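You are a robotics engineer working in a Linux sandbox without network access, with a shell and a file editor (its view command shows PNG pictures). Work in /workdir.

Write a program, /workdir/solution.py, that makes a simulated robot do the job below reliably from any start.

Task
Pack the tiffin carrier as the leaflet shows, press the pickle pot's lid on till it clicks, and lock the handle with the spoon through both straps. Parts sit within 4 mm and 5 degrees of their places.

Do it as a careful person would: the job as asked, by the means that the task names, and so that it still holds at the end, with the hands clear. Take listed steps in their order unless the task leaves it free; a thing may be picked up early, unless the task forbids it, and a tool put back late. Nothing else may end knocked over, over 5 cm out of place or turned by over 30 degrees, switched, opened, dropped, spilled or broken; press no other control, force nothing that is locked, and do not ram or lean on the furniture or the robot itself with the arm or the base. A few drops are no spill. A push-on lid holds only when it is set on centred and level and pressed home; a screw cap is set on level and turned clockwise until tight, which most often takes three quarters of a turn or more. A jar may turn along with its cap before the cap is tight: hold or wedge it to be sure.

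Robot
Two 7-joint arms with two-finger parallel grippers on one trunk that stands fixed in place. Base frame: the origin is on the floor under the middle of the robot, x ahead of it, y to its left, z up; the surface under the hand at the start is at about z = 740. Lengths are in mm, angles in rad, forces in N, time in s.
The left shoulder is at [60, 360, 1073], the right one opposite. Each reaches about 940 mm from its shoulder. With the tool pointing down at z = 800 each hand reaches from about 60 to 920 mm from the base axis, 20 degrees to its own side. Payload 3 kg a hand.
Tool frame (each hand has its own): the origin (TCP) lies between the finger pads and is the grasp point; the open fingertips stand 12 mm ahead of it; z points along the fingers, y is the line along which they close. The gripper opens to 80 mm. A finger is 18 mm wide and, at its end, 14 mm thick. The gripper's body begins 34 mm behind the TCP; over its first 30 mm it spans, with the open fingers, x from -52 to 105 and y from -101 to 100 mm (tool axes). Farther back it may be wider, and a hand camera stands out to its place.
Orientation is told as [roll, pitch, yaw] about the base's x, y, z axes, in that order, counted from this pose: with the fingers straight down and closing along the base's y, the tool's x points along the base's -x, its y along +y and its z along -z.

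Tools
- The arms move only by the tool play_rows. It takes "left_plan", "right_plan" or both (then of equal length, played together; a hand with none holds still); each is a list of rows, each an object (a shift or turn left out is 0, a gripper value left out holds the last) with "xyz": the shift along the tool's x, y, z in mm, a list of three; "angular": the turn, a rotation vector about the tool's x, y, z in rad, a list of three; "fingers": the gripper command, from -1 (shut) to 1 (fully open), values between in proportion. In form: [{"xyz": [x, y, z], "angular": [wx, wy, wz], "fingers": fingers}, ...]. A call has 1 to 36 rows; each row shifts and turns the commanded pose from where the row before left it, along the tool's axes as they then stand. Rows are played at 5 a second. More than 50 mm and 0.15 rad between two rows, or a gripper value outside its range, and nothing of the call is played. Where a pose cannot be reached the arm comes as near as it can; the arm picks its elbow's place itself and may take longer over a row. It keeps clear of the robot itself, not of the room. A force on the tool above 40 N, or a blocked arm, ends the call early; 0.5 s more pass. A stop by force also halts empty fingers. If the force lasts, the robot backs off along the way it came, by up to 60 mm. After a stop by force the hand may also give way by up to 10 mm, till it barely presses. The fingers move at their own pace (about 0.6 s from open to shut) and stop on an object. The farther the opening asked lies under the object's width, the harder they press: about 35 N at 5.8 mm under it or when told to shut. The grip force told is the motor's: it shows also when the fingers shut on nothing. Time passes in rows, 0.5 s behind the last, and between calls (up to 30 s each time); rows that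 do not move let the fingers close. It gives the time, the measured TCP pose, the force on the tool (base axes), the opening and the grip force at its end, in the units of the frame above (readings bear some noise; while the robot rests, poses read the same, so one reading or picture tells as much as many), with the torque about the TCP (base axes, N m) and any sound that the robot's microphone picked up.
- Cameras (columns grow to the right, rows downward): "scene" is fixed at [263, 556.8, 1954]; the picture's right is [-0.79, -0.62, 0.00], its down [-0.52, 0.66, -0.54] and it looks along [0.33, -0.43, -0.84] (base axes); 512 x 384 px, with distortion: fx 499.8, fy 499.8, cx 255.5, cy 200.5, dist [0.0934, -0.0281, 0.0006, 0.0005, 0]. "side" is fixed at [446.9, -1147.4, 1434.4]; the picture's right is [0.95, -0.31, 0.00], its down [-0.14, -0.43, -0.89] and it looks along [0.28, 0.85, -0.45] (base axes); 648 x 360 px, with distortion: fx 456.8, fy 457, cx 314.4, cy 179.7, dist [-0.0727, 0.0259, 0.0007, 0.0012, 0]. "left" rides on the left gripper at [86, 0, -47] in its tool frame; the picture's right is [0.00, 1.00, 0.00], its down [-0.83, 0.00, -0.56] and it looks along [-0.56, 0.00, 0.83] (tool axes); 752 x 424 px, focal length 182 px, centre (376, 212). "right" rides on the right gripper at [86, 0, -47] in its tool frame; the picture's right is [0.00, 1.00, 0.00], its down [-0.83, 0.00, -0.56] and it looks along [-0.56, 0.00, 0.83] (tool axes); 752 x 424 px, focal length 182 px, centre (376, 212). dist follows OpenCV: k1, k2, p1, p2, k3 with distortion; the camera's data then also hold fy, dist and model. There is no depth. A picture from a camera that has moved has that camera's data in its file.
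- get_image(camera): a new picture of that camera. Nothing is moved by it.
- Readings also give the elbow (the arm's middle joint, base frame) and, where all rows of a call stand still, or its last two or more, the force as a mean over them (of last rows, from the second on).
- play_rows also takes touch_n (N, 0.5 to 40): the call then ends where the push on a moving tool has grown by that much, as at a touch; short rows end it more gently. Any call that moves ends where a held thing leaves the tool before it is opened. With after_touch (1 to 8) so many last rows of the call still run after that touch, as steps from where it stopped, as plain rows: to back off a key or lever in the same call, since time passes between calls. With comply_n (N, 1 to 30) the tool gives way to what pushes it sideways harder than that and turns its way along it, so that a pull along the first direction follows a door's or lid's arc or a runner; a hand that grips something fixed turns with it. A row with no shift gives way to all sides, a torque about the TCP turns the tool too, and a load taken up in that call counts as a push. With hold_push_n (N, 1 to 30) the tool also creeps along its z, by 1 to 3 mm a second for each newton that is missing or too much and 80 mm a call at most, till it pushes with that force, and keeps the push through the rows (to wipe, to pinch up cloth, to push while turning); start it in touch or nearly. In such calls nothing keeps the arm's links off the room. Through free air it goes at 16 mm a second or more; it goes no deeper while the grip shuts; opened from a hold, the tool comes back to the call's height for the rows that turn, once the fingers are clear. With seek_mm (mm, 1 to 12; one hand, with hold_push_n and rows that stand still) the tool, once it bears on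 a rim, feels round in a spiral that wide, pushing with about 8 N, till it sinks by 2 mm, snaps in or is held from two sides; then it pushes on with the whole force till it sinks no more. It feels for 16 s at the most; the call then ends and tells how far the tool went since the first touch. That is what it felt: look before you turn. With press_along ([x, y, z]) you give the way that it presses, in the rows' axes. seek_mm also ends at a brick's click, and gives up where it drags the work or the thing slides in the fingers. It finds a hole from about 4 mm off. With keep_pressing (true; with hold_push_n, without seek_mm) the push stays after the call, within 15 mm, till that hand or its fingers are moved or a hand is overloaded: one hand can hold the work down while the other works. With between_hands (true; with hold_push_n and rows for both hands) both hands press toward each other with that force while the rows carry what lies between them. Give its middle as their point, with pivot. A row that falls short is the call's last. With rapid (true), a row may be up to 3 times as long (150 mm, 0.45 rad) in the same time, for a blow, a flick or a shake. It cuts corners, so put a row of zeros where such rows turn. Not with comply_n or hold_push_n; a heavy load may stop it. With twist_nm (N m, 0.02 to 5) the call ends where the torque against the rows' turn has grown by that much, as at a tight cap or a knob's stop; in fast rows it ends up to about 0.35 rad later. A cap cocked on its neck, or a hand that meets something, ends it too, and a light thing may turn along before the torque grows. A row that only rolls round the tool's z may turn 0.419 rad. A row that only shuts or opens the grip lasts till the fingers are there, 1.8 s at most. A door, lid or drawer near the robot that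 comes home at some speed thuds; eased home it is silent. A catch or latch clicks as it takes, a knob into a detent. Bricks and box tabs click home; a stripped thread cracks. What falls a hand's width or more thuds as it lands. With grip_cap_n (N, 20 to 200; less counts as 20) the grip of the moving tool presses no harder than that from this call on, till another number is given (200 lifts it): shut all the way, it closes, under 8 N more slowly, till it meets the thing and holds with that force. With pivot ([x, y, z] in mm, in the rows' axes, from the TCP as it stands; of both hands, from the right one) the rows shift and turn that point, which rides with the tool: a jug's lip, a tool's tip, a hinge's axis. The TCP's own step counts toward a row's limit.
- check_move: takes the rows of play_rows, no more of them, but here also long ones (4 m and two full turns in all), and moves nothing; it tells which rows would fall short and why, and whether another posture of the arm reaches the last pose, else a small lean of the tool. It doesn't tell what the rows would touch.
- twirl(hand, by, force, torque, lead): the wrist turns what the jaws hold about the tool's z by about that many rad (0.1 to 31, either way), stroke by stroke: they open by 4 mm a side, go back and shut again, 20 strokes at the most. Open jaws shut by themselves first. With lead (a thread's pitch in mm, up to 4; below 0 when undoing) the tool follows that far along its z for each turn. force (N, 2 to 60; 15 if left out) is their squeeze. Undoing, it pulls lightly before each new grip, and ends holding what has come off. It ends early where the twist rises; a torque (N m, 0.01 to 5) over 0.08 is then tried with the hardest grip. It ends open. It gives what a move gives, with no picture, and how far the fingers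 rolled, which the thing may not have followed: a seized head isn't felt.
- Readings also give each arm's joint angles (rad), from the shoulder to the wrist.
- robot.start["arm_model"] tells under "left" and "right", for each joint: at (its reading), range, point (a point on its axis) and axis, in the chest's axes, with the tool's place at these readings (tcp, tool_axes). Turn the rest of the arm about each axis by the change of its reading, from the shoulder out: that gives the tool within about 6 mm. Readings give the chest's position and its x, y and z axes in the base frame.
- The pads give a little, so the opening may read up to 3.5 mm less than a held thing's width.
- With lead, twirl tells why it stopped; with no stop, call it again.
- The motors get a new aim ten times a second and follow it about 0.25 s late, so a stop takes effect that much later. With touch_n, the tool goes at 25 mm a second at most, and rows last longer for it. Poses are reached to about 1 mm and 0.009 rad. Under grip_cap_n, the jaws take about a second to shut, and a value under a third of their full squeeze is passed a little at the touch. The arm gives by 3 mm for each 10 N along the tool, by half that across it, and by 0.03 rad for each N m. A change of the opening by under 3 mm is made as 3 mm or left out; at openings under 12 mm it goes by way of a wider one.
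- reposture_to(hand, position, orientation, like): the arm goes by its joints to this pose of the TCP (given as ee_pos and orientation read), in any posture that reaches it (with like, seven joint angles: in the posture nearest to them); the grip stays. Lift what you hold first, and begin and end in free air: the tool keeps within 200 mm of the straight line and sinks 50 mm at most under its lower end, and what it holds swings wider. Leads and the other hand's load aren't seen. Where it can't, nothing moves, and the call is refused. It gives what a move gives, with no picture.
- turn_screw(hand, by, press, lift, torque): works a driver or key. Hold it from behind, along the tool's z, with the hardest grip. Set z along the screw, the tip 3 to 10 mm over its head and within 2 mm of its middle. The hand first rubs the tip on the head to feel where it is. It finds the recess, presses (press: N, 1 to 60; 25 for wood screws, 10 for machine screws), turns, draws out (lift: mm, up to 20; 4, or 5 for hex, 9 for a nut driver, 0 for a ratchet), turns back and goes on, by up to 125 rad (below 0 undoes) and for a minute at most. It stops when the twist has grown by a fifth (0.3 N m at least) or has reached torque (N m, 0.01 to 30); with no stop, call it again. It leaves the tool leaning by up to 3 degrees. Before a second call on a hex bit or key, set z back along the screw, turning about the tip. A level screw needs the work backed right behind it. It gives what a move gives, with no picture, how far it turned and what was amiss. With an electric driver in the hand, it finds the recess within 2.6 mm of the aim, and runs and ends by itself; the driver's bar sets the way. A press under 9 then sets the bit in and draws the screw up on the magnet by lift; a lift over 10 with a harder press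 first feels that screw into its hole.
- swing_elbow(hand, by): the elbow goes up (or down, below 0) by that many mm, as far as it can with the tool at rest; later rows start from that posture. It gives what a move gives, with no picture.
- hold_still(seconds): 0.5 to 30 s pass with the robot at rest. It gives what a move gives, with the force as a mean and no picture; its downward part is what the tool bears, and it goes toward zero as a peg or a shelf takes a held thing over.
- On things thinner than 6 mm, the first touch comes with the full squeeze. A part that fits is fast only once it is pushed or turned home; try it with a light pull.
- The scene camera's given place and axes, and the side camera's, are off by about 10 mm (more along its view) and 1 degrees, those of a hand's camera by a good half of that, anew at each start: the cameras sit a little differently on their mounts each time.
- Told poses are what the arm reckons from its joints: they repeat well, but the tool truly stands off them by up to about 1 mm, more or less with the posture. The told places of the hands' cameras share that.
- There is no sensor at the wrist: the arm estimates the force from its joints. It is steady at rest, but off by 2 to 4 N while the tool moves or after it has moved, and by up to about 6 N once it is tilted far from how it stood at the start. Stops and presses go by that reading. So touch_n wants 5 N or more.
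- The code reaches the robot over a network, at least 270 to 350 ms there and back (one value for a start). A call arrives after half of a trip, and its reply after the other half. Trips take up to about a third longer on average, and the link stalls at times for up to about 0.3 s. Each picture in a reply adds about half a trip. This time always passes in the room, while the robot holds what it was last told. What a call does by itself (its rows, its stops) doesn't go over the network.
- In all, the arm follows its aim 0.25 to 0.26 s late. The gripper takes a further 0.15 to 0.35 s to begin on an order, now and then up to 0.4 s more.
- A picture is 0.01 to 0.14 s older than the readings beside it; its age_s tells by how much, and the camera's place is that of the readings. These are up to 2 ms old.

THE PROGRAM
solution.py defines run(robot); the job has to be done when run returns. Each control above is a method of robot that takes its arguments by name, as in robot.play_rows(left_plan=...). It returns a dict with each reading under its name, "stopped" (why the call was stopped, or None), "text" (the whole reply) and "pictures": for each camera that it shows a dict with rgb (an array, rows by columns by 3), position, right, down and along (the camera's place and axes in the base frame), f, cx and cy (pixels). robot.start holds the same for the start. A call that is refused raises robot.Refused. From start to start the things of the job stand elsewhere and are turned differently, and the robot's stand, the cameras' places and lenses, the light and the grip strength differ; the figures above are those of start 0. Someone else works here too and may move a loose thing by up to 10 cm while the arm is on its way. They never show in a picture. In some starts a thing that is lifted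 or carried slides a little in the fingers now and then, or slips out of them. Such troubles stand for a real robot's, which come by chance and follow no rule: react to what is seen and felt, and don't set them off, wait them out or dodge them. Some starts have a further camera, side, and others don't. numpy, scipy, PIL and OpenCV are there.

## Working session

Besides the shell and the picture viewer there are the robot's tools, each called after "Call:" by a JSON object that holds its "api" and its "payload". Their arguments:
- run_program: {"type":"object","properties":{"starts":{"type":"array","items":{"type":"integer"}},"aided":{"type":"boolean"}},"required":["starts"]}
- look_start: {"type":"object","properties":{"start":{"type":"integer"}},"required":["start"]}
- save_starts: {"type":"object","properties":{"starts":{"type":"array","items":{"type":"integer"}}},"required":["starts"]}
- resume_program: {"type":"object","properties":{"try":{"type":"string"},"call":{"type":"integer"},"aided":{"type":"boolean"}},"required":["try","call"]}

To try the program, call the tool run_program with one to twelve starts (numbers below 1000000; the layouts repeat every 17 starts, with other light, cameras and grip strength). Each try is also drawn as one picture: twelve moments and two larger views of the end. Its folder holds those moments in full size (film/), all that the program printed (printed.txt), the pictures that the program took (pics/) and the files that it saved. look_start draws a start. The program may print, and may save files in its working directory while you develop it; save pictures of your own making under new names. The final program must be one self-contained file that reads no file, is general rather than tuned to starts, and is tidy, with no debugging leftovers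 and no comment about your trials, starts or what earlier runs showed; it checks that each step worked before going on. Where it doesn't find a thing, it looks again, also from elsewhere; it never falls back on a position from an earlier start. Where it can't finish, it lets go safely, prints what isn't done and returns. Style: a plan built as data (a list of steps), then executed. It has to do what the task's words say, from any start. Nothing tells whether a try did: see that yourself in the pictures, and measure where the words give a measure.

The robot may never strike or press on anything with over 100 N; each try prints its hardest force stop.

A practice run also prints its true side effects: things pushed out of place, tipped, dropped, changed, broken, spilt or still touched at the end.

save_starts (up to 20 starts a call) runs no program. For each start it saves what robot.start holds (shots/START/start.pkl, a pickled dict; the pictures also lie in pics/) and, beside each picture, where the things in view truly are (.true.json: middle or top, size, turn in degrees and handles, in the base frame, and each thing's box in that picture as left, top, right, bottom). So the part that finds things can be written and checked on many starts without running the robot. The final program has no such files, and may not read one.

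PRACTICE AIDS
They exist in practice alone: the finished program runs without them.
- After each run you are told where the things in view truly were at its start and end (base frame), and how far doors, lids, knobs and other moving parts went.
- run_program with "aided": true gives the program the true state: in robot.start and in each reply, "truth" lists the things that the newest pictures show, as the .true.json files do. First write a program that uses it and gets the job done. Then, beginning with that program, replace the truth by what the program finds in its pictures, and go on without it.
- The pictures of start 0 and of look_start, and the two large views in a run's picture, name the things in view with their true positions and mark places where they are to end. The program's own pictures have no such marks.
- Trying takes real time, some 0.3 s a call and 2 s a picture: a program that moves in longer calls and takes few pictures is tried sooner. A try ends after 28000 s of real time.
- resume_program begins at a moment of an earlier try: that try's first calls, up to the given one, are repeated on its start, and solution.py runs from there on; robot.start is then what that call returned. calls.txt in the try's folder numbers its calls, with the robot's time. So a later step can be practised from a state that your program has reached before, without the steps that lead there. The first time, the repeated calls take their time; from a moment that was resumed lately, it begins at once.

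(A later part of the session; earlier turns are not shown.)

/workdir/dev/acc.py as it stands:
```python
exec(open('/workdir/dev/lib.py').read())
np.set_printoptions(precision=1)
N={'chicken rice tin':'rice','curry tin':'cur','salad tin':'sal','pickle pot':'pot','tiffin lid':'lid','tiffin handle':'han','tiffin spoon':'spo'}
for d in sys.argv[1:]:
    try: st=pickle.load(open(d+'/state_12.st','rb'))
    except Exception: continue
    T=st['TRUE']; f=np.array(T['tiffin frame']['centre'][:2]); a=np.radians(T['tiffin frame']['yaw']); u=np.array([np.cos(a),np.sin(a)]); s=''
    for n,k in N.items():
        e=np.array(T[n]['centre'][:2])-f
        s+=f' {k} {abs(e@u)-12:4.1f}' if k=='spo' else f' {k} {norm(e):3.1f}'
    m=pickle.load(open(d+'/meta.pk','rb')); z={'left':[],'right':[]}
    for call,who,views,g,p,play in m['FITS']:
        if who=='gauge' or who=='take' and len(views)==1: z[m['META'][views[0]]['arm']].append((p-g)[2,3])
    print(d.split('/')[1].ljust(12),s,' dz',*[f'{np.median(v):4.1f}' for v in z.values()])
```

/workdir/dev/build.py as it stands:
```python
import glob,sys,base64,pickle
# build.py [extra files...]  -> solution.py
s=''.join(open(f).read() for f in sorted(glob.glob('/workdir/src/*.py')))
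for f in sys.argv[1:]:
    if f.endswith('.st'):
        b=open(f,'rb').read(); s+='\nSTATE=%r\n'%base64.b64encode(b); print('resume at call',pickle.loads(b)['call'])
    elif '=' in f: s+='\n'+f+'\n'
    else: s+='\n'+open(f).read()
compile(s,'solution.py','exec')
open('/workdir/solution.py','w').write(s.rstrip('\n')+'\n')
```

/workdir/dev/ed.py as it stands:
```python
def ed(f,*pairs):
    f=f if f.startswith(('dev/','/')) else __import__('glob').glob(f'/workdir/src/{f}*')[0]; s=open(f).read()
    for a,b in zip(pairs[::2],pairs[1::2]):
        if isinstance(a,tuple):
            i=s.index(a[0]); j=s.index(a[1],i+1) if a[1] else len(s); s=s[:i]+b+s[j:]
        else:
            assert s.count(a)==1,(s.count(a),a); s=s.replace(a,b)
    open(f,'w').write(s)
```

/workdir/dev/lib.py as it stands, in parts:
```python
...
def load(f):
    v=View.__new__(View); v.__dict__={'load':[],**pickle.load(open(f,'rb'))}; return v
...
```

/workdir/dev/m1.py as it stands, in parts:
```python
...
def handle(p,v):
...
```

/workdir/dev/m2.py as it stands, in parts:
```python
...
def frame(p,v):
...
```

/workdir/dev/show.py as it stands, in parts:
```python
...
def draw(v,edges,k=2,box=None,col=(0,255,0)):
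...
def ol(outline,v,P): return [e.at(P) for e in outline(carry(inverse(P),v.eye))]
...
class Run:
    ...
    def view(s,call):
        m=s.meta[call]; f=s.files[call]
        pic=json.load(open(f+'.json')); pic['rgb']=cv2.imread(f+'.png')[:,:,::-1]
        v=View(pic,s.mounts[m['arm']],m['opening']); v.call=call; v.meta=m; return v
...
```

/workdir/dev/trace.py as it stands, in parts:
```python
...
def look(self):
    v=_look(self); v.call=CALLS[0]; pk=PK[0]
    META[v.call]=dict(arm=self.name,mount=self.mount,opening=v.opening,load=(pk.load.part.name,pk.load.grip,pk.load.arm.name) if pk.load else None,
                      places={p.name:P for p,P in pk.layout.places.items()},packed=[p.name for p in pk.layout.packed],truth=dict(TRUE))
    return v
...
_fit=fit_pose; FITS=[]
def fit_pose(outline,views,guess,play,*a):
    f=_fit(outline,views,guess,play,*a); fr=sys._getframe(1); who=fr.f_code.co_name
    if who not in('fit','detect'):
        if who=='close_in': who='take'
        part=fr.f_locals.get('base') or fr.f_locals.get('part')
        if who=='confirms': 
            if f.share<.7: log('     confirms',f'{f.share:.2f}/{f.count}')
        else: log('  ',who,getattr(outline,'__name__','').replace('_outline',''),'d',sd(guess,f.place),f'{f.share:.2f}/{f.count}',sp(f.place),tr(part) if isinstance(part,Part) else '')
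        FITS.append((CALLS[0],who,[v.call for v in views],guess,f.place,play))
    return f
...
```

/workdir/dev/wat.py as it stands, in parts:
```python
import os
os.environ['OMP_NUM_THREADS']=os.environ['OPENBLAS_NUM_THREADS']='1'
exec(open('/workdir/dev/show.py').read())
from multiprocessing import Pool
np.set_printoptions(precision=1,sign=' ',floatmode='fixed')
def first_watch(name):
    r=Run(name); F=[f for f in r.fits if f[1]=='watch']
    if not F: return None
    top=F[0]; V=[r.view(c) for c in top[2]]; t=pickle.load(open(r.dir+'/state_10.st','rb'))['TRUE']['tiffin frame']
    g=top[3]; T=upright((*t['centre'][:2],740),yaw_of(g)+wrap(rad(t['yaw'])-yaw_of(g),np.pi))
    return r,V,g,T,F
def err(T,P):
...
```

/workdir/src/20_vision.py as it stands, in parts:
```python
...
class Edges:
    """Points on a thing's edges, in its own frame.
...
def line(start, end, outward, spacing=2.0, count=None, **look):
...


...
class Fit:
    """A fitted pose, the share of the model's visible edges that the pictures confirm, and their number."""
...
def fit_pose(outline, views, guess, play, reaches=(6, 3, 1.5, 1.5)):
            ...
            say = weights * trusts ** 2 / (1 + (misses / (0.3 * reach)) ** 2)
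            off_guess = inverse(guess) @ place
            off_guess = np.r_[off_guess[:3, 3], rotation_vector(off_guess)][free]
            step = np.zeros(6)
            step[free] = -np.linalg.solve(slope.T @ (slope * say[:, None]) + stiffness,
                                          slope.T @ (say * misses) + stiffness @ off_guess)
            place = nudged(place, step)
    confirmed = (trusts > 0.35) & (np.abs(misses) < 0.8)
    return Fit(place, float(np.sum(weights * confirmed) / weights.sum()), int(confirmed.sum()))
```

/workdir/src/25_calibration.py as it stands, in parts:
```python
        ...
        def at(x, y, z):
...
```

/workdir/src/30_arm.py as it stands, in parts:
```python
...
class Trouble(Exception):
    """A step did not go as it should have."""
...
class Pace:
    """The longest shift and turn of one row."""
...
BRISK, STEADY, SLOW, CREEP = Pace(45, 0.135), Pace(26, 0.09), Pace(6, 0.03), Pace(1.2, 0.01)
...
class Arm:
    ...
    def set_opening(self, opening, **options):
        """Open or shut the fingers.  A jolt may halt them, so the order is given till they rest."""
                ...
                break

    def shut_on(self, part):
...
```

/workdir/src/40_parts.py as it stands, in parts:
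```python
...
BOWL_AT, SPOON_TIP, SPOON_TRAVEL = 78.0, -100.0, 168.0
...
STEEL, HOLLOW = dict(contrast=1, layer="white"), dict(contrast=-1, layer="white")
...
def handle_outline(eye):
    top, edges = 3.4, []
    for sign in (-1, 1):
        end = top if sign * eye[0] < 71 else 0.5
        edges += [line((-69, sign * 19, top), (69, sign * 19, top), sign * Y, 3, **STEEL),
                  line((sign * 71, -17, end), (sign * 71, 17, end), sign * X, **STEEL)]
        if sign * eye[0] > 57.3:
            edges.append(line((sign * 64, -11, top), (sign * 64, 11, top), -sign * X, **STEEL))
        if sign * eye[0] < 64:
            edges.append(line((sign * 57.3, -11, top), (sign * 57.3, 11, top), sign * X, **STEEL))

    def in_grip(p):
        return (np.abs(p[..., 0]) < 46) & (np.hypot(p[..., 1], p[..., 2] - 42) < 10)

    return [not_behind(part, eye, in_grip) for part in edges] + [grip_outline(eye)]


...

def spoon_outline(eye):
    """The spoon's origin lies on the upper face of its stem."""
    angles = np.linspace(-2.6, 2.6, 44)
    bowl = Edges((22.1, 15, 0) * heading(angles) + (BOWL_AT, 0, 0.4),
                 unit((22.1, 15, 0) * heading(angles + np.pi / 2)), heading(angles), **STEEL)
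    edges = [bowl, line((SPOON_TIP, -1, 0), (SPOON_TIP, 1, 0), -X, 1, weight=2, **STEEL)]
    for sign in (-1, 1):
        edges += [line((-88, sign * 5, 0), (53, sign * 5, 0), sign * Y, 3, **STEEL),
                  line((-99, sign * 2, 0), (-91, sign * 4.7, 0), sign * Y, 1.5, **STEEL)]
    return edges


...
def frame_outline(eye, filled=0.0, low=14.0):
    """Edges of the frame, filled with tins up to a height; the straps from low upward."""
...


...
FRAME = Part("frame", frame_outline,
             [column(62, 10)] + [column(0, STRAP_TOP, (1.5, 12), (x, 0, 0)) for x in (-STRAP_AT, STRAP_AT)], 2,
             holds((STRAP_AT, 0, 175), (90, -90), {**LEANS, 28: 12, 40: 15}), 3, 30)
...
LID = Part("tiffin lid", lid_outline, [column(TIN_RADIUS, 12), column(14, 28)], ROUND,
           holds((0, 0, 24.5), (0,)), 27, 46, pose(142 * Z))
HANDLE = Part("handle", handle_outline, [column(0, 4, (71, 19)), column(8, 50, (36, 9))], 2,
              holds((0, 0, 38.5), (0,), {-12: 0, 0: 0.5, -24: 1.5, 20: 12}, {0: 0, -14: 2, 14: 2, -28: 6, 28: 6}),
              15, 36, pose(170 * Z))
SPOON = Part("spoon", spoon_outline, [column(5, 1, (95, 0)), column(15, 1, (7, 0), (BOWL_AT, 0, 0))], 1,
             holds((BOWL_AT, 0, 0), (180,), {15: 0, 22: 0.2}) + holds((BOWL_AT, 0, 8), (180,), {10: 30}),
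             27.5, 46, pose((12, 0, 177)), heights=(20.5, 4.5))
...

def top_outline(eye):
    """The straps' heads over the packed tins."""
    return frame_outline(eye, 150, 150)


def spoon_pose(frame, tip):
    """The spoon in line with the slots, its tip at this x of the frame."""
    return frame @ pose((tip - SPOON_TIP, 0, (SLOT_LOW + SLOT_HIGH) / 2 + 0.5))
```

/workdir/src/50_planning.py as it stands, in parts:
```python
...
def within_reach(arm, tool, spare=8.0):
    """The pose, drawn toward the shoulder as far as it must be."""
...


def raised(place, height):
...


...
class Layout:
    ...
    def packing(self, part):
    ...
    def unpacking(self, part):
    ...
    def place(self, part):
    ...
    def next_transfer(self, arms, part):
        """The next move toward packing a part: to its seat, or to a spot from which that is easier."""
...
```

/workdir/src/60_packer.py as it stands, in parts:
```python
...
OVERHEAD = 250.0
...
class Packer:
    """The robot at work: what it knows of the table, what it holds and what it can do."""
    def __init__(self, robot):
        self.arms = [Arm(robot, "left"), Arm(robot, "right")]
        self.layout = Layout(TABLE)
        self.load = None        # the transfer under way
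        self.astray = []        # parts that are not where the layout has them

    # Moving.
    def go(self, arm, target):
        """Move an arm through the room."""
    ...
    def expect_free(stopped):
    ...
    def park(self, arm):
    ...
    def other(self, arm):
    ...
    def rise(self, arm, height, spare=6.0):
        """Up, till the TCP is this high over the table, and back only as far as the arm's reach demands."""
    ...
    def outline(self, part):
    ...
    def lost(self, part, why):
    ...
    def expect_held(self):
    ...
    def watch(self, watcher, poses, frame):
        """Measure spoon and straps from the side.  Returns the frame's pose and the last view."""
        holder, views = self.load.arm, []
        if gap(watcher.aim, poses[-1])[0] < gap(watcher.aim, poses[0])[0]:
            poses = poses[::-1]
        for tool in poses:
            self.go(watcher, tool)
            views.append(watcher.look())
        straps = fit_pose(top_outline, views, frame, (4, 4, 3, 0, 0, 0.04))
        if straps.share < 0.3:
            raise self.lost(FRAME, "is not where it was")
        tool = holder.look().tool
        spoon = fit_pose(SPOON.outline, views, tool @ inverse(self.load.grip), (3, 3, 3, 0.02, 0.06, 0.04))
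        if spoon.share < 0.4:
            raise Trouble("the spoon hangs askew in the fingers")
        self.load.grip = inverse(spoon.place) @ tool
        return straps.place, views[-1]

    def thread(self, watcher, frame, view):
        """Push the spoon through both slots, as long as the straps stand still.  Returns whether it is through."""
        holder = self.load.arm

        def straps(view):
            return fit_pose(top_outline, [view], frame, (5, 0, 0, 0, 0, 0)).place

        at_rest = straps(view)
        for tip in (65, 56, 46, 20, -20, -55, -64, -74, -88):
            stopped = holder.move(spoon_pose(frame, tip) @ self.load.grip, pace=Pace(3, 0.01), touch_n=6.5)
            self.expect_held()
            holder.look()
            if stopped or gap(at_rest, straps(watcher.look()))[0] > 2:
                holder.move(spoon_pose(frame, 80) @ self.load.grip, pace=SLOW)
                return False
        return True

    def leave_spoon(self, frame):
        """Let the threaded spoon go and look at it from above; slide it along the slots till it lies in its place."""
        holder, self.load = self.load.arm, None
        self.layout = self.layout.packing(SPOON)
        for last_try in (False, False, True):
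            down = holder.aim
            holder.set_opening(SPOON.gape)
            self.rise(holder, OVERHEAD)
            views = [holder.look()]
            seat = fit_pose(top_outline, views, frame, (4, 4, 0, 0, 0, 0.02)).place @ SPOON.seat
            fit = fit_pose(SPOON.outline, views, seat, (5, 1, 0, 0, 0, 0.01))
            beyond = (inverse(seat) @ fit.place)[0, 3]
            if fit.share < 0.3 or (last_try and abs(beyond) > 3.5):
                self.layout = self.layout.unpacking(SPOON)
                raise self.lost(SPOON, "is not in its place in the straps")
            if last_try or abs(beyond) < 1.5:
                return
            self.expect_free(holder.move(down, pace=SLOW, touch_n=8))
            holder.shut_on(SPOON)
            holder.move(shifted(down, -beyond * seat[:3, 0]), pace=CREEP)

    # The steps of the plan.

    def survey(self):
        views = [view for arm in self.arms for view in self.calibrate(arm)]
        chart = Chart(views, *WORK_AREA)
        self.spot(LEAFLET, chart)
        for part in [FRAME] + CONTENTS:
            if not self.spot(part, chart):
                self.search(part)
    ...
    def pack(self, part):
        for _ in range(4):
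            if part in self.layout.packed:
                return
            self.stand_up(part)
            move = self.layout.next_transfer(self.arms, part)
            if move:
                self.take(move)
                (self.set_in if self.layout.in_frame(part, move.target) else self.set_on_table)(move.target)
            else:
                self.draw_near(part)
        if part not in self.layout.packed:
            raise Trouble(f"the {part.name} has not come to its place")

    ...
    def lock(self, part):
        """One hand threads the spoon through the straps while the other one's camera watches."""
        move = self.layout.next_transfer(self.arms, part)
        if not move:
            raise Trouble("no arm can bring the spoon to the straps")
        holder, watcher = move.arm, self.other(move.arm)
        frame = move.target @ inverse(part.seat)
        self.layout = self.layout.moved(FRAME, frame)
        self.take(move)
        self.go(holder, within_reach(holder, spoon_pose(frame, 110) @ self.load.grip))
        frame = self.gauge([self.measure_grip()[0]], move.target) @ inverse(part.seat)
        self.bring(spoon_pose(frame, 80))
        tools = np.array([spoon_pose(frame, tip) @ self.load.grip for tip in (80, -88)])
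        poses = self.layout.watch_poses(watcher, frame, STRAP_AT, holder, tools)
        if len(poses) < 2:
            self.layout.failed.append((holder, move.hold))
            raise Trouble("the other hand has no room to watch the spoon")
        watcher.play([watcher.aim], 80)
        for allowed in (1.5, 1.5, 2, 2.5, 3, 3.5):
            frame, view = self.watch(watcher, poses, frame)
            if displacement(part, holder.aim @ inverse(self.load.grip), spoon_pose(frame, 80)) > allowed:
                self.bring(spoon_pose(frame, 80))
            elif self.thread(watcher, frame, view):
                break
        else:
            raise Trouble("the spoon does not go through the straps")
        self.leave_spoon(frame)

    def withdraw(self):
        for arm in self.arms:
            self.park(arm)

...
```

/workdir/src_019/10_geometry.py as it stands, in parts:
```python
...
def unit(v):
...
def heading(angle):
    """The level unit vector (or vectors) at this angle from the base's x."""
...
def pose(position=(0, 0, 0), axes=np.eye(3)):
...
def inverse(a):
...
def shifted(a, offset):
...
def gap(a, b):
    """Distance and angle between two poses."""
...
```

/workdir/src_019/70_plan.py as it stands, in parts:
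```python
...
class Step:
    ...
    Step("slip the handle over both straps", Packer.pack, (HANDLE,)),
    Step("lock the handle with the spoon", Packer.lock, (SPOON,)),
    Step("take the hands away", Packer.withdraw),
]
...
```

View /tmp/a.png

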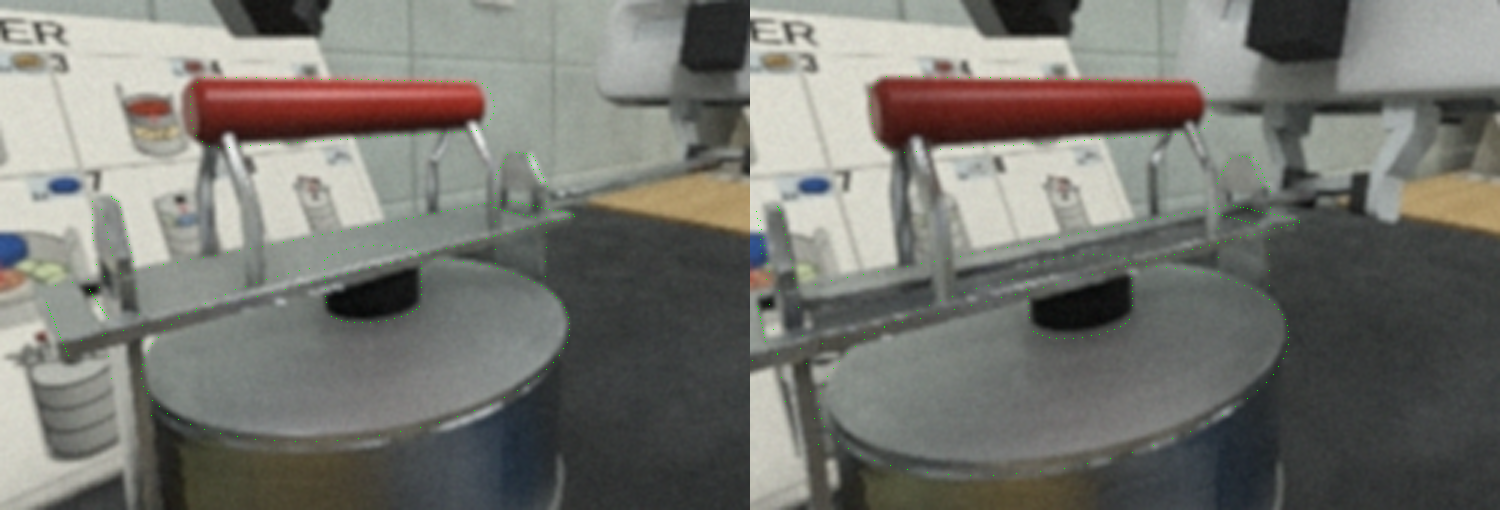

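```bash
cd /workdir && cat > /tmp/e.py <<'EOF'
exec(open('dev/ed.py').read())
ed('20', '''    return Fit(place, float(np.sum(weights * confirmed) / weights.sum()), int(confirmed.sum()))
''', '''    return Fit(place, float(np.sum(weights * confirmed) / weights.sum()), int(confirmed.sum()))


def fit_along(outline, views, guess, play):
    """The best fit of a thing that may have been slid some way along its x."""
    fits = [fit_pose(outline, views, guess @ pose(slid * X), play) for slid in range(-18, 19, 6)]
    return max(fits, key=lambda fit: fit.share)
''')
ed('40', ('def top_outline(eye):', 'def spoon_pose('), '''def straps_outline(eye):
    """The straps' heads over the packed tins."""
    return frame_outline(eye, 150, 150)


def head_outline(eye):
    """The top of the packed carrier: straps, lid and handle."""
    return straps_outline(eye) + [edges.at(part.seat) for part in (LID, HANDLE)
                                  for edges in part.outline(eye - part.seat[:3, 3])]


''')
ed('60', '''        straps = fit_pose(top_outline, views, frame, (4, 4, 3, 0, 0, 0.04))
        if straps.share < 0.3:
            raise self.lost(FRAME, "is not where it was")
''', '''        head = fit_along(head_outline, views, frame, (4, 4, 3, 0, 0, 0.04))
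        if head.share < 0.35:
            raise self.lost(FRAME, "is not where it was")
        straps = fit_pose(straps_outline, views, head.place, (2, 2, 0, 0, 0, 0.02), (2, 1.5, 1.5))
''',
('    def thread(self, watcher', '    # The steps of the plan.'), '''    def thread(self, watcher, frame, view):
        """Push the spoon through both slots, as long as the carrier stands still.  Returns whether it is through."""
        holder = self.load.arm

        def carrier(view):
            return fit_along(head_outline, [view], frame, (4, 0, 0, 0, 0, 0)).place

        at_rest = carrier(view)
        for tip in (65, 56, 46, 20, -20, -55, -64, -74, -88):
            stopped = holder.move(spoon_pose(frame, tip) @ self.load.grip, pace=Pace(3, 0.01), touch_n=6.5)
            self.expect_held()
            holder.look()
            if stopped or gap(at_rest, carrier(watcher.look()))[0] > 2:
                return False
        return True

    def pull_out(self, frame):
        self.load.arm.move(spoon_pose(frame, 80) @ self.load.grip, pace=SLOW)

    def inspect_lock(self, arm, frame):
        """Look at the threaded spoon from above and come no lower again.  Returns its fit in its seat's axes."""
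        self.rise(arm, OVERHEAD)
        above, views = arm.aim, []
        for ahead in (60, 0):
            self.expect_free(arm.move(within_reach(arm, shifted(above, -ahead * frame[:3, 0])), pace=STEADY))
            views.append(arm.look())
        seat = fit_along(head_outline, views, frame, (4, 4, 3, 0, 0, 0.04)).place @ SPOON.seat
        fit = fit_along(SPOON.outline, views, seat, (4, 1, 0.5, 0, 0, 0.01))
        return replace(fit, place=inverse(seat) @ fit.place)

    def leave_spoon(self, frame):
        """Let the threaded spoon go; take it again and slide it along the slots till it lies in its place."""
        holder = self.load.arm
        self.park(self.other(holder))
        for allowed in (1.5, 2, 3):
            down = holder.aim
            holder.set_opening(SPOON.gape)
            fit = self.inspect_lock(holder, frame)
            seen, beyond = fit.share > 0.4, fit.place[0, 3]
            if seen and abs(beyond) < allowed:
                self.layout, self.load = self.layout.packing(SPOON), None
                return
            self.expect_free(holder.move(down, pace=SLOW, touch_n=8))
            holder.shut_on(SPOON)
            self.expect_held()
            if seen:
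                holder.move(shifted(down, -beyond * frame[:3, 0]), pace=CREEP)
        self.pull_out(frame)
        raise Trouble("the spoon does not come to its place in the straps")

''',
'''        move = self.layout.next_transfer(self.arms, part)
        if not move:
            raise Trouble("no arm can bring the spoon to the straps")
''','''        if part in self.layout.packed:
            return
        move = self.layout.next_transfer(self.arms, part)
        if not move:
            raise Trouble("no arm can bring the spoon to the straps")
''',
'''            elif self.thread(watcher, frame, view):
                break
        else:
            raise Trouble("the spoon does not go through the straps")
        self.leave_spoon(frame)
''','''            elif self.thread(watcher, frame, view):
                return self.leave_spoon(frame)
            else:
                self.pull_out(frame)
        raise Trouble("the spoon does not go through the straps")
''')
ed('dev/trace.py', """    f=_fit(outline,views,guess,play,*a); fr=sys._getframe(1); who=fr.f_code.co_name
    if who not in('fit','detect'):""", """    f=_fit(outline,views,guess,play,*a); return _note(f,outline,views,guess,play)
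_along=fit_along
def fit_along(outline,views,guess,play):
    return _note(_along(outline,views,guess,play),outline,views,guess,play)
def _note(f,outline,views,guess,play):
    fr=sys._getframe(2); who=fr.f_code.co_name
    if who not in('fit','detect','<listcomp>','fit_along'):""")
EOF
python3 /tmp/e.py && python3 dev/build.py dev/trace.py runs/033_start56/state_10.st; python3 --version; grep -n "top_outline" -r src
```

```text
resume at call 324
Python 3.13.15
```

Call:
{"api": "resume_program", "payload": {"try": "033_start56", "call": 324, "aided": true}}

```text
start 56: the program ran to its end; ended at 2048 s after 1086 calls; force stops 0; side effects: none; picture: runs/035_start56/film.png
truly, at the start (base frame, mm): tiffin frame middle [775.0, -163.0, 837.0], turned -8.0 degrees; chicken rice tin middle [652.0, 23.0, 766.0], turned -63.0 degrees; curry tin middle [843.0, -380.0, 766.0], turned 13.0 degrees; salad tin middle [825.0, 30.0, 766.0], turned 60.0 degrees; pickle pot middle [604.0, 157.0, 754.0], turned -136.0 degrees; tiffin lid middle [670.0, -384.0, 754.0], turned -12.0 degrees; tiffin handle middle [648.0, -578.0, 765.0], turned 160.0 degrees; tiffin spoon middle [655.0, -192.0, 759.0], turned -87.0 degrees; pickle pot lid middle [685.0, 263.0, 746.0], turned 37.0 degrees; spoon rest middle [655.0, -192.0, 749.0], turned -87.0 degrees
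truly, at the end (base frame, mm): tiffin frame middle [736.0, -91.0, 837.0], turned -91.0 degrees; chicken rice tin middle [737.0, -91.0, 770.0], turned -14.0 degrees; curry tin middle [737.0, -91.0, 816.0], turned 71.0 degrees; salad tin middle [737.0, -91.0, 862.0], turned 50.0 degrees; tiffin lid middle [737.0, -91.0, 896.0], turned 37.0 degrees; tiffin handle middle [737.0, -91.0, 935.0], turned -91.0 degrees; tiffin spoon middle [651.0, -225.0, 759.0], turned -82.0 degrees; pickle pot lid middle [738.0, -91.0, 872.0], turned -14.0 degrees
Trying to lock the handle with the spoon: the spoon does not come to its place in the straps.
Trying to lock the handle with the spoon: the spoon does not come to its place in the straps.
Trying to lock the handle with the spoon: the spoon does not come to its place in the straps.
Trying to lock the handle with the spoon: the spoon does not come to its place in the straps.
Trying to lock the handle with the spoon: the spoon does not come to its place in the straps.
Trying to lock the handle with the spoon: the spoon does not come to its place in the straps.
Trying to lock the handle with the spoon: the spoon does not come to its place in the straps.
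Trying to lock the handle with the spoon: the spoon does not come to its place in the straps.
Trying to lock the handle with the spoon: the spoon does not come to its place in the straps.
Trying to lock the handle with the spoon: the spoon does not come to its place in the straps.
Not done: lock the handle with the spoon
```

```bash
cd /workdir && head -64 runs/035_start56/log.txt | cut -c1-170
```

```text
[324 0s] ===== 10 lock the handle with the spoon
[324 0s] TAKE spoon right lean 15.0 cost 10.1 to [ 736.5 -103.7  917. ] y-91.0 t0.0
[327 516s]    take spoon d [ 1.5 -0.1  2. ] [0. 0. 0.] 0.99/155 [ 655.  -194.9  762.5] y-86.9 t0.0 TRUE [655, -192, 759] z756 y-87 t0
[329 518s]    take spoon d [-0.4 -0.1  1.1] [ 0.  0. -0.] 0.97/304 [ 654.9 -194.5  761.6] y-86.9 t0.0 TRUE [655, -192, 759] z756 y-87 t0
[331 521s]    take spoon d [-0.3 -0.1  0.7] [0. 0. 0.] 0.95/445 [ 654.7 -194.2  761.2] y-86.9 t0.0 TRUE [655, -192, 759] z756 y-87 t0
[337 530s]    gauge outline d [ 2.8 -0.9 -0.5] [ 0.   0.  -0.1] 0.69/113 [735.7 -94.4 739.5] y-91.1 t0.0 TRUE [736, -91, 837] z740 y-91 t0
[343 540s]    watch head d [-3.2  1.6 -2.3] [ 0.   0.  -0.4] 0.51/499 [737.4 -91.2 737.7] y-91.4 t0.0 
[343 540s]    watch straps d [ 0.2 -0.9  0. ] [0. 0. 0.] 0.67/153 [736.5 -91.3 737.7] y-91.4 t0.0 
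[344 540s]    watch spoon d [-1.   2.2 -2.6] [ 0.5 -0.6 -0.5] 0.61/188 [ 734.7 -273.1  915.1] y-91.6 t0.8 
[349 545s]    watch head d [-0.7  0.5  0.1] [0.  0.  0.2] 0.53/507 [737.  -90.6 737.8] y-91.2 t0.0 
[349 545s]    watch straps d [ 0.1 -1.1  0. ] [0.  0.  0.1] 0.68/158 [735.9 -90.7 737.8] y-91.1 t0.0 
[350 545s]    watch spoon d [-1.7 -0.9  0.2] [ 0.5 -0.2 -0.3] 0.67/211 [ 731.  -269.5  916.3] y-91.9 t0.7 
[355 551s]    watch head d [ 0.1  1.3 -0.3] [ 0.   0.  -0.3] 0.51/488 [737.1 -90.8 737.5] y-91.4 t0.0 
[355 551s]    watch straps d [ 0.1 -1.3  0. ] [0.  0.  0.1] 0.62/147 [735.8 -90.9 737.5] y-91.3 t0.0 
[356 551s]    watch spoon d [ 0.2  0.1 -0.3] [0.6 0.2 0.4] 0.71/222 [ 732.5 -271.3  916.2] y-90.5 t0.5 
[361 557s]    watch head d [-0.   1.2  0.3] [0.  0.  0.2] 0.51/487 [737.1 -90.9 737.8] y-91.1 t0.0 
[361 557s]    watch straps d [-0.  -1.3  0. ] [0.  0.  0.1] 0.67/154 [735.7 -90.9 737.8] y-91.0 t0.0 
[362 557s]    watch spoon d [-0.5 -0.7  0.5] [ 0.4 -0.   0.1] 0.69/214 [ 730.9 -269.9  916.1] y-90.9 t0.4 
[362 557s]    carrier head d [-0.1  0.   0. ] [0. 0. 0.] 0.47/245 [735.7 -90.8 737.8] y-91.0 t0.0 
[365 561s]    carrier head d [-0.2  0.   0. ] [0. 0. 0.] 0.47/250 [735.7 -90.7 737.8] y-91.0 t0.0 
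[368 564s]    carrier head d [-0.3  0.   0. ] [0. 0. 0.] 0.50/263 [735.7 -90.6 737.8] y-91.0 t0.0 
[371 567s]    carrier head d [-0.1 -0.   0. ] [0. 0. 0.] 0.50/258 [735.7 -90.8 737.8] y-91.0 t0.0 
[374 571s]    carrier head d [-0.2 -0.   0. ] [0. 0. 0.] 0.45/243 [735.7 -90.7 737.8] y-91.0 t0.0 
[377 576s]    carrier head d [-0.2  0.   0. ] [0. 0. 0.] 0.47/249 [735.7 -90.7 737.8] y-91.0 t0.0 
[380 580s]    carrier head d [-0.3  0.   0. ] [0. 0. 0.] 0.49/251 [735.7 -90.6 737.8] y-91.0 t0.0 
[383 583s]    carrier head d [-0.2  0.   0. ] [0. 0. 0.] 0.49/261 [735.7 -90.7 737.8] y-91.0 t0.0 
[386 586s]    carrier head d [-0.2  0.   0. ] [0. 0. 0.] 0.45/240 [735.7 -90.7 737.8] y-91.0 t0.0 
[389 589s]    carrier head d [-0.2  0.   0. ] [0. 0. 0.] 0.47/250 [735.7 -90.7 737.8] y-91.0 t0.0 
[397 602s]    inspect_lock head d [1.6 1.2 2.4] [ 0.   0.  -0.8] 0.40/408 [736.9 -92.5 740.2] y-91.8 t0.0 
[397 602s]    inspect_lock spoon d [ 0.2 -0.3 -0.4] [0.  0.  0.4] 0.29/93 [ 736.2 -104.7  916.8] y-91.5 t0.0 
[407 617s]    inspect_lock head d [1.5 1.3 2.4] [ 0.   0.  -0.8] 0.38/392 [737.  -92.4 740.2] y-91.8 t0.0 
[407 617s]    inspect_lock spoon d [ 0.2 -0.7 -0.4] [0.  0.  0.7] 0.33/105 [ 735.9 -104.6  916.8] y-91.1 t0.0 
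[417 632s]    inspect_lock head d [1.3 1.2 2.5] [ 0.  0. -1.] 0.39/401 [736.9 -92.3 740.3] y-92.0 t0.0 
[417 632s]    inspect_lock spoon d [ 0.5 -0.6 -0.5] [0.  0.  0.7] 0.29/93 [ 735.9 -104.7  916.8] y-91.3 t0.0 
[421 647s] TROUBLE the spoon does not come to its place in the straps
[427 658s]    MOVED tiffin spoon [654.0, -196.0, 768.0] [654.0, -195.0, 759.0] yaw -86.0 -86.0 tilt 0
[430 660s]    locate spoon d [ 2.9 -1.4  0.4] [ 0.1 -0.   0.7] 0.99/156 [ 653.5 -197.1  760.9] y-86.2 t0.1 TRUE [654, -195, 759] z756 y-86 t0
[434 664s]    locate spoon d [ 2.6 -1.2  0.5] [-0.3 -0.   0.7] 0.96/453 [ 653.6 -196.8  761. ] y-86.2 t0.3 TRUE [654, -195, 759] z756 y-86 t0
[436 668s] TAKE spoon right lean 15.0 cost 8.4 to [ 735.5 -106.4  917. ] y-91.1 t0.0
[439 671s]    take spoon d [0.5 0.3 1.8] [ 0.  0. -0.] 0.98/154 [ 653.9 -197.3  762.3] y-86.2 t0.0 TRUE [654, -195, 759] z756 y-86 t0
[441 673s]    take spoon d [-0.2 -0.2  1. ] [0. 0. 0.] 0.96/301 [ 653.7 -197.1  761.5] y-86.2 t0.0 TRUE [654, -195, 759] z756 y-86 t0
[443 676s]    take spoon d [-0.2 -0.1  0.7] [0. 0. 0.] 0.95/448 [ 653.6 -196.9  761.2] y-86.2 t0.0 TRUE [654, -195, 759] z756 y-86 t0
[449 685s]    gauge outline d [0.8 0.  0. ] [ 0.  0. -0.] 0.76/108 [735.8 -95.2 740. ] y-91.1 t0.0 TRUE [736, -91, 837] z740 y-91 t0
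[455 694s]    watch head d [-4.6  1.1 -2.2] [ 0.   0.  -0.6] 0.50/468 [737.  -90.7 737.8] y-91.7 t0.0 
[455 694s]    watch straps d [-0.1 -1.3  0. ] [0.  0.  0.2] 0.63/143 [735.7 -90.5 737.8] y-91.4 t0.0 
[456 694s]    watch spoon d [-2.3  1.5 -1.6] [ 0.7 -0.2 -0.8] 0.66/205 [ 734.  -273.   916.5] y-91.7 t0.7 
[461 700s]    watch head d [-0.2  1.2  0.2] [0.  0.  0.2] 0.51/485 [736.8 -90.3 738. ] y-91.2 t0.0 
[461 700s]    watch straps d [ 0.4 -1.1  0. ] [0.  0.  0.2] 0.63/151 [735.7 -90.7 738. ] y-91.0 t0.0 
[462 700s]    watch spoon d [-2.1 -1.1  0.4] [0.4 0.1 0.5] 0.68/213 [ 730.1 -268.4  916. ] y-91.2 t1.0 
[467 706s]    watch head d [ 0.3  1.4 -0.1] [ 0.   0.  -0.2] 0.50/478 [737.  -90.9 737.8] y-91.2 t0.0 
[467 706s]    watch straps d [-0.1 -1.2  0. ] [0.  0.  0.1] 0.67/154 [735.8 -90.8 737.8] y-91.1 t0.0 
[468 706s]    watch spoon d [ 0.3  0.4 -0.2] [ 0.3 -0.2 -0.5] 0.68/213 [ 732.4 -270.4  916.2] y-91.6 t0.3 
[468 706s]    carrier head d [ 0.2 -0.   0. ] [0. 0. 0.] 0.43/204 [735.8 -91.  737.8] y-91.1 t0.0 
[471 710s]    carrier head d [ 0.2 -0.   0. ] [0. 0. 0.] 0.46/212 [735.8 -91.  737.8] y-91.1 t0.0 
[474 713s]    carrier head d [ 0.1 -0.   0. ] [0. 0. 0.] 0.45/210 [735.8 -90.9 737.8] y-91.1 t0.0 
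[477 716s]    carrier head d [ 0.2 -0.   0. ] [0. 0. 0.] 0.40/197 [735.8 -91.  737.8] y-91.1 t0.0 
[480 720s]    carrier head d [0.1 0.  0. ] [0. 0. 0.] 0.45/205 [735.8 -90.9 737.8] y-91.1 t0.0 
[483 725s]    carrier head d [ 0.1 -0.   0. ] [0. 0. 0.] 0.41/191 [735.8 -90.9 737.8] y-91.1 t0.0 
[486 729s]    carrier head d [0.1 0.  0. ] [0. 0. 0.] 0.43/203 [735.8 -91.  737.8] y-91.1 t0.0 
[489 732s]    carrier head d [0.2 0.  0. ] [0. 0. 0.] 0.43/199 [735.8 -91.  737.8] y-91.1 t0.0 
[492 735s]    carrier head d [0.1 0.  0. ] [0. 0. 0.] 0.39/177 [735.8 -90.9 737.8] y-91.1 t0.0 
[495 738s]    carrier head d [0.3 0.  0. ] [0. 0. 0.] 0.40/187 [735.8 -91.1 737.8] y-91.1 t0.0 
[503 751s]    inspect_lock head d [1.7 1.  2.6] [ 0.   0.  -0.8] 0.39/394 [736.8 -92.5 740.4] y-92.0 t0.0 
[503 751s]    inspect_lock spoon d [ 2.1 -0.5 -0.4] [0.  0.  0.7] 0.27/87 [ 735.8 -106.6  916.9] y-91.2 t0.0 
```

```bash
cd /workdir && cat > /tmp/t4.py <<'EOF'
exec(open('/workdir/dev/wat.py').read())
r=Run('035_start56')
F=[f for f in r.fits if f[1]=='inspect_lock']
V=[r.view(c) for c in F[0][2]]
ims=[draw(v,ol(head_outline,v,F[0][4])+ol(spoon_outline,v,F[1][4]),2,(176,0,576,424)) for v in V]
cv2.imwrite('/tmp/a.png',np.hstack(ims))
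for f in F[1::2]:
    t=r.meta[f[0]]['truth']; print(f[0],(inverse(f[3])@f[4])[0,3].round(1),np.subtract(t['tiffin spoon']['centre'],t['tiffin frame']['centre']),end='; ')
EOF
python3 /tmp/t4.py; grep -c "carrier head" runs/035_start56/log.txt; grep MOVED runs/035_start56/log.txt | grep -c frame
```

```text
397 0.2 [  0.0 -12.0  78.0]; 407 0.2 [  0.0 -12.0  78.0]; 417 0.5 [  0.0 -12.0  78.0]; 503 2.1 [ -1.0 -14.0  78.0]; 513 2.7 [ -1.0 -14.0  78.0]; 523 2.0 [ -1.0 -14.0  78.0]; 609 2.3 [  0.0 -15.0  78.0]; 619 2.2 [  0.0 -15.0  78.0]; 629 2.3 [  0.0 -15.0  78.0]; 721 1.9 [ -1.0 -14.0  78.0]; 731 1.3 [ -1.0 -14.0  78.0]; 741 1.8 [ -2.0 -14.0  78.0]; 827 1.7 [  0.0 -14.0  78.0]; 837 2.1 [  0.0 -14.0  78.0]; 847 1.6 [  0.0 -14.0  78.0]; 939 0.7 [  0.0 -13.0  78.0]; 949 0.5 [  0.0 -13.0  78.0]; 959 0.5 [  0.0 -13.0  78.0]; 1045 1.9 [ -2.0 -14.0  78.0]; 1055 1.5 [ -2.0 -14.0  78.0]; 1065 1.6 [ -2.0 -14.0  78.0]; 1152 0.1 [ -2.0 -12.0  78.0]; 1162 -0.1 [ -2.0 -12.0  78.0]; 1172 -0.1 [ -2.0 -12.0  78.0]; 1258 1.1 [ -1.0 -13.0  78.0]; 1268 0.4 [ -1.0 -13.0  78.0]; 1278 0.2 [ -1.0 -13.0  78.0]; 1370 0.5 [ -1.0 -13.0  78.0]; 1380 0.3 [ -1.0 -13.0  78.0]; 1390 0.1 [ -1.0 -13.0  78.0]; 100
0
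```

View /tmp/a.png

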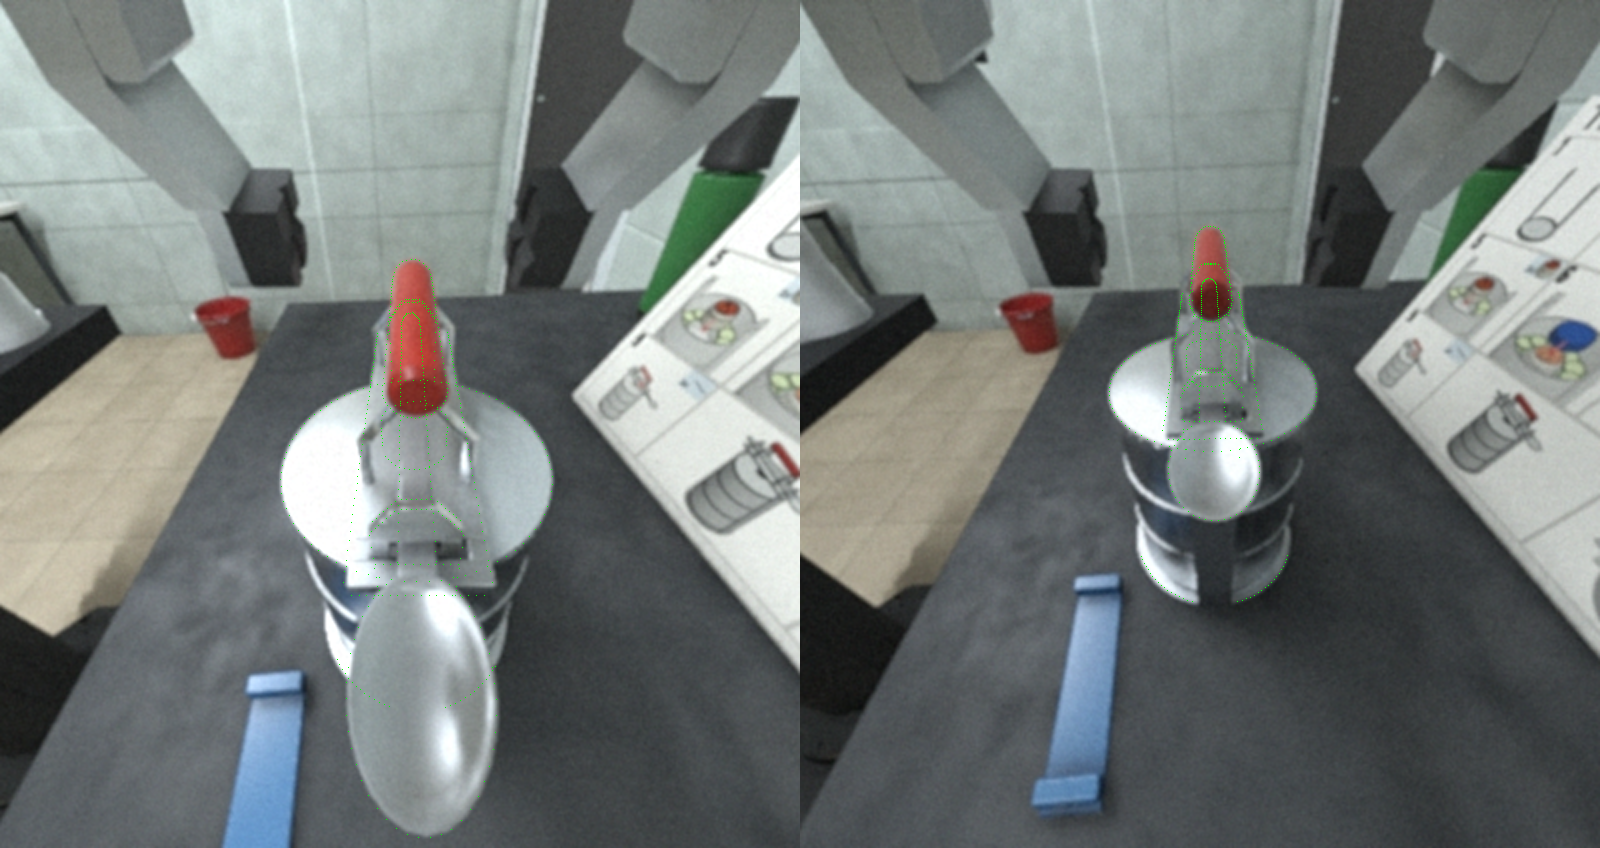

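```bash
cd /workdir && cat > /tmp/e.py <<'EOF'
exec(open('dev/ed.py').read())
ed('40', ('def spoon_outline(eye):', '    for sign in (-1, 1):\n        edges += [line((-88'), '''def bowl_outline(eye):
    angles = np.linspace(-2.6, 2.6, 44)
    return [Edges((22.1, 15, 0) * heading(angles) + (BOWL_AT, 0, 0.4),
                  unit((22.1, 15, 0) * heading(angles + np.pi / 2)), heading(angles), **STEEL)]


def spoon_outline(eye):
    """The spoon's origin lies on the upper face of its stem."""
    edges = bowl_outline(eye) + [line((SPOON_TIP, -1, 0), (SPOON_TIP, 1, 0), -X, 1, weight=2, **STEEL)]
''')
ed('60', ('    def pull_out(self', '    # The steps of the plan.'), '',
'''            if stopped or gap(at_rest, carrier(watcher.look()))[0] > 2:
                return False
''','''            if stopped or gap(at_rest, carrier(watcher.look()))[0] > 2:
                holder.move(spoon_pose(frame, 80) @ self.load.grip, pace=SLOW)
                return False
''',
'''        holder, watcher = move.arm, self.other(move.arm)
''','''        self.locking, holder, watcher = move, move.arm, self.other(move.arm)
''',
('            elif self.thread(watcher, frame, view):', '    def withdraw(self):'), '''            elif self.thread(watcher, frame, view):
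                break
        else:
            raise Trouble("the spoon does not go through the straps")
        self.park(watcher)
        self.layout, self.load = self.layout.packing(part), None
        holder.set_opening(part.gape)
        self.rise(holder, OVERHEAD)

    def settle(self, part):
        """Look at the threaded spoon from above.  If it is off its place, take it again and slide it there."""
        self.lock(part)
        arm, grip = self.locking.arm, self.locking.hold.grip
        for allowed in (1.5, 2, 2.5, 3):
            views = []
            for ahead in (45, 0):
                tool = raised(self.layout.seat(part) @ pose(-ahead * X) @ grip, self.layout.table + OVERHEAD)
                self.go(arm, within_reach(arm, tool))
                views.append(arm.look())
            seat = fit_along(head_outline, views, self.layout.places[FRAME], (4, 4, 3, 0, 0, 0.04)).place @ part.seat
            fit = fit_along(bowl_outline, views, seat, (4, 2, 0.5, 0, 0, 0))
            if fit.share < 0.45:
                self.layout = self.layout.unpacking(part)
                raise self.lost(part, "is not in the straps")
            beyond = (inverse(seat) @ fit.place)[0, 3]
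            if abs(beyond) < allowed:
                return
            self.expect_free(arm.move(fit.place @ grip, pace=SLOW, touch_n=8))
            arm.shut_on(part)
            arm.move(fit.place @ pose(-beyond * X) @ grip, pace=CREEP)
            arm.set_opening(part.gape)
            self.rise(arm, OVERHEAD)
        raise Trouble("the spoon does not stay in its place")

''',
'''        self.astray = []        # parts that are not where the layout has them
''','''        self.locking = None     # the transfer that brings the spoon to the straps
        self.astray = []        # parts that are not where the layout has them
''')
ed('70','''    Step("lock the handle with the spoon", Packer.lock, (SPOON,)),
''','''    Step("lock the handle with the spoon through both straps", Packer.lock, (SPOON,)),
    Step("see that the spoon lies in its place", Packer.settle, (SPOON,)),
''')
EOF
python3 /tmp/e.py && python3 dev/build.py && cat > /tmp/t4.py <<'EOF'
exec(open('/workdir/dev/wat.py').read())
r=Run('035_start56')
F=[f for f in r.fits if f[1]=='inspect_lock']
for h,f in list(zip(F[::2],F[1::2]))[::2]:
    V=[r.view(c) for c in h[2]]; t=r.meta[f[0]]['truth']; seat=h[4]@SPOON.seat
    b=fit_along(bowl_outline,V,seat,(4,2,.5,0,0,0)); b2=fit_along(bowl_outline,V,seat@pose(40*X),(4,2,.5,0,0,0)); b3=fit_along(bowl_outline,V,seat@pose(20*Y),(4,2,.5,0,0,0))
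    print(f[0],(inverse(seat)@b.place)[:3,3].round(1),f'{b.share:.2f} wrong {b2.share:.2f} {b3.share:.2f}',np.subtract(t['tiffin spoon']['centre'],t['tiffin frame']['centre']))
EOF
head -5 dev/lib.py; python3 /tmp/t4.py; sed -i 's/state_12/state_13/' dev/acc.py; python3 dev/build.py dev/trace.py runs/033_start56/state_10.st
```

```text
import glob,pickle,sys,time,json
for _f in sorted(glob.glob('/workdir/src/*.py')):
    exec(compile(open(_f).read(),_f,'exec'))
np.set_printoptions(precision=3,suppress=True,linewidth=200)
def mount_of(x): return nudged(NOMINAL_MOUNT,np.r_[x[:3],np.array(x[3:6])/100])
397 [ 0.2  0.3 -0.5] 0.81 wrong 0.13 0.14 [  0.0 -12.0  78.0]
417 [ 0.6  0.4 -0.4] 0.69 wrong 0.19 0.17 [  0.0 -12.0  78.0]
513 [ 2.5 -0.4 -0.3] 0.68 wrong 0.12 0.14 [ -1.0 -14.0  78.0]
609 [ 2.4  1.4 -0.3] 0.77 wrong 0.18 0.22 [  0.0 -15.0  78.0]
629 [ 2.3  2.2 -0.4] 0.69 wrong 0.19 0.25 [  0.0 -15.0  78.0]
731 [ 1.3 -1.6 -0.2] 0.86 wrong 0.12 0.12 [ -1.0 -14.0  78.0]
827 [ 1.7  0.0 -0.1] 0.83 wrong 0.11 0.15 [  0.0 -14.0  78.0]
847 [ 1.6 -0.1 -0.2] 0.85 wrong 0.11 0.16 [  0.0 -14.0  78.0]
949 [ 0.4  1.6 -0.3] 0.81 wrong 0.13 0.22 [  0.0 -13.0  78.0]
1045 [ 1.9 -0.3 -0.4] 0.67 wrong 0.13 0.10 [ -2.0 -14.0  78.0]
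1065 [ 1.6 -1.1 -0.4] 0.78 wrong 0.10 0.12 [ -2.0 -14.0  78.0]
1162 [-0.2 -1.5 -0.5] 0.72 wrong 0.14 0.14 [ -2.0 -12.0  78.0]
1258 [ 1.2  0.1 -0.2] 0.75 wrong 0.16 0.19 [ -1.0 -13.0  78.0]
1278 [ 0.5  0.2 -0.2] 0.72 wrong 0.15 0.26 [ -1.0 -13.0  78.0]
1380 [ 0.4 -0.0 -0.5] 0.77 wrong 0.14 0.17 [ -1.0 -13.0  78.0]
resume at call 324
```

```bash
cd /workdir && cat > dev/x6.py <<'EOF'
_sp=spoon_pose
def spoon_pose(frame,tip): return _sp(frame,tip+7*(tip==-88))
EOF
sed -i 's/^def fit_along(outline,views,guess,play):/def fit_along(outline,views,guess,play):/' dev/trace.py; python3 dev/build.py dev/trace.py dev/x6.py runs/033_start56/state_10.st
```

```text
resume at call 324
```

Call:
{"api": "resume_program", "payload": {"try": "033_start56", "call": 324, "aided": true}}

```text
start 56: the program ran to its end; ended at 624 s after 82 calls; force stops 0; side effects: none; picture: runs/036_start56/film.png
truly, at the start (base frame, mm): tiffin frame middle [775.0, -163.0, 837.0], turned -8.0 degrees; chicken rice tin middle [652.0, 23.0, 766.0], turned -63.0 degrees; curry tin middle [843.0, -380.0, 766.0], turned 13.0 degrees; salad tin middle [825.0, 30.0, 766.0], turned 60.0 degrees; pickle pot middle [604.0, 157.0, 754.0], turned -136.0 degrees; tiffin lid middle [670.0, -384.0, 754.0], turned -12.0 degrees; tiffin handle middle [648.0, -578.0, 765.0], turned 160.0 degrees; tiffin spoon middle [655.0, -192.0, 759.0], turned -87.0 degrees; pickle pot lid middle [685.0, 263.0, 746.0], turned 37.0 degrees; spoon rest middle [655.0, -192.0, 749.0], turned -87.0 degrees
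truly, at the end (base frame, mm): tiffin frame middle [736.0, -91.0, 837.0], turned -91.0 degrees; chicken rice tin middle [737.0, -91.0, 770.0], turned -14.0 degrees; curry tin middle [737.0, -91.0, 816.0], turned 71.0 degrees; salad tin middle [737.0, -91.0, 862.0], turned 50.0 degrees; tiffin lid middle [737.0, -90.0, 896.0], turned 37.0 degrees; tiffin handle middle [737.0, -90.0, 935.0], turned -91.0 degrees; tiffin spoon middle [735.0, -104.0, 915.0], turned -90.0 degrees
done
```

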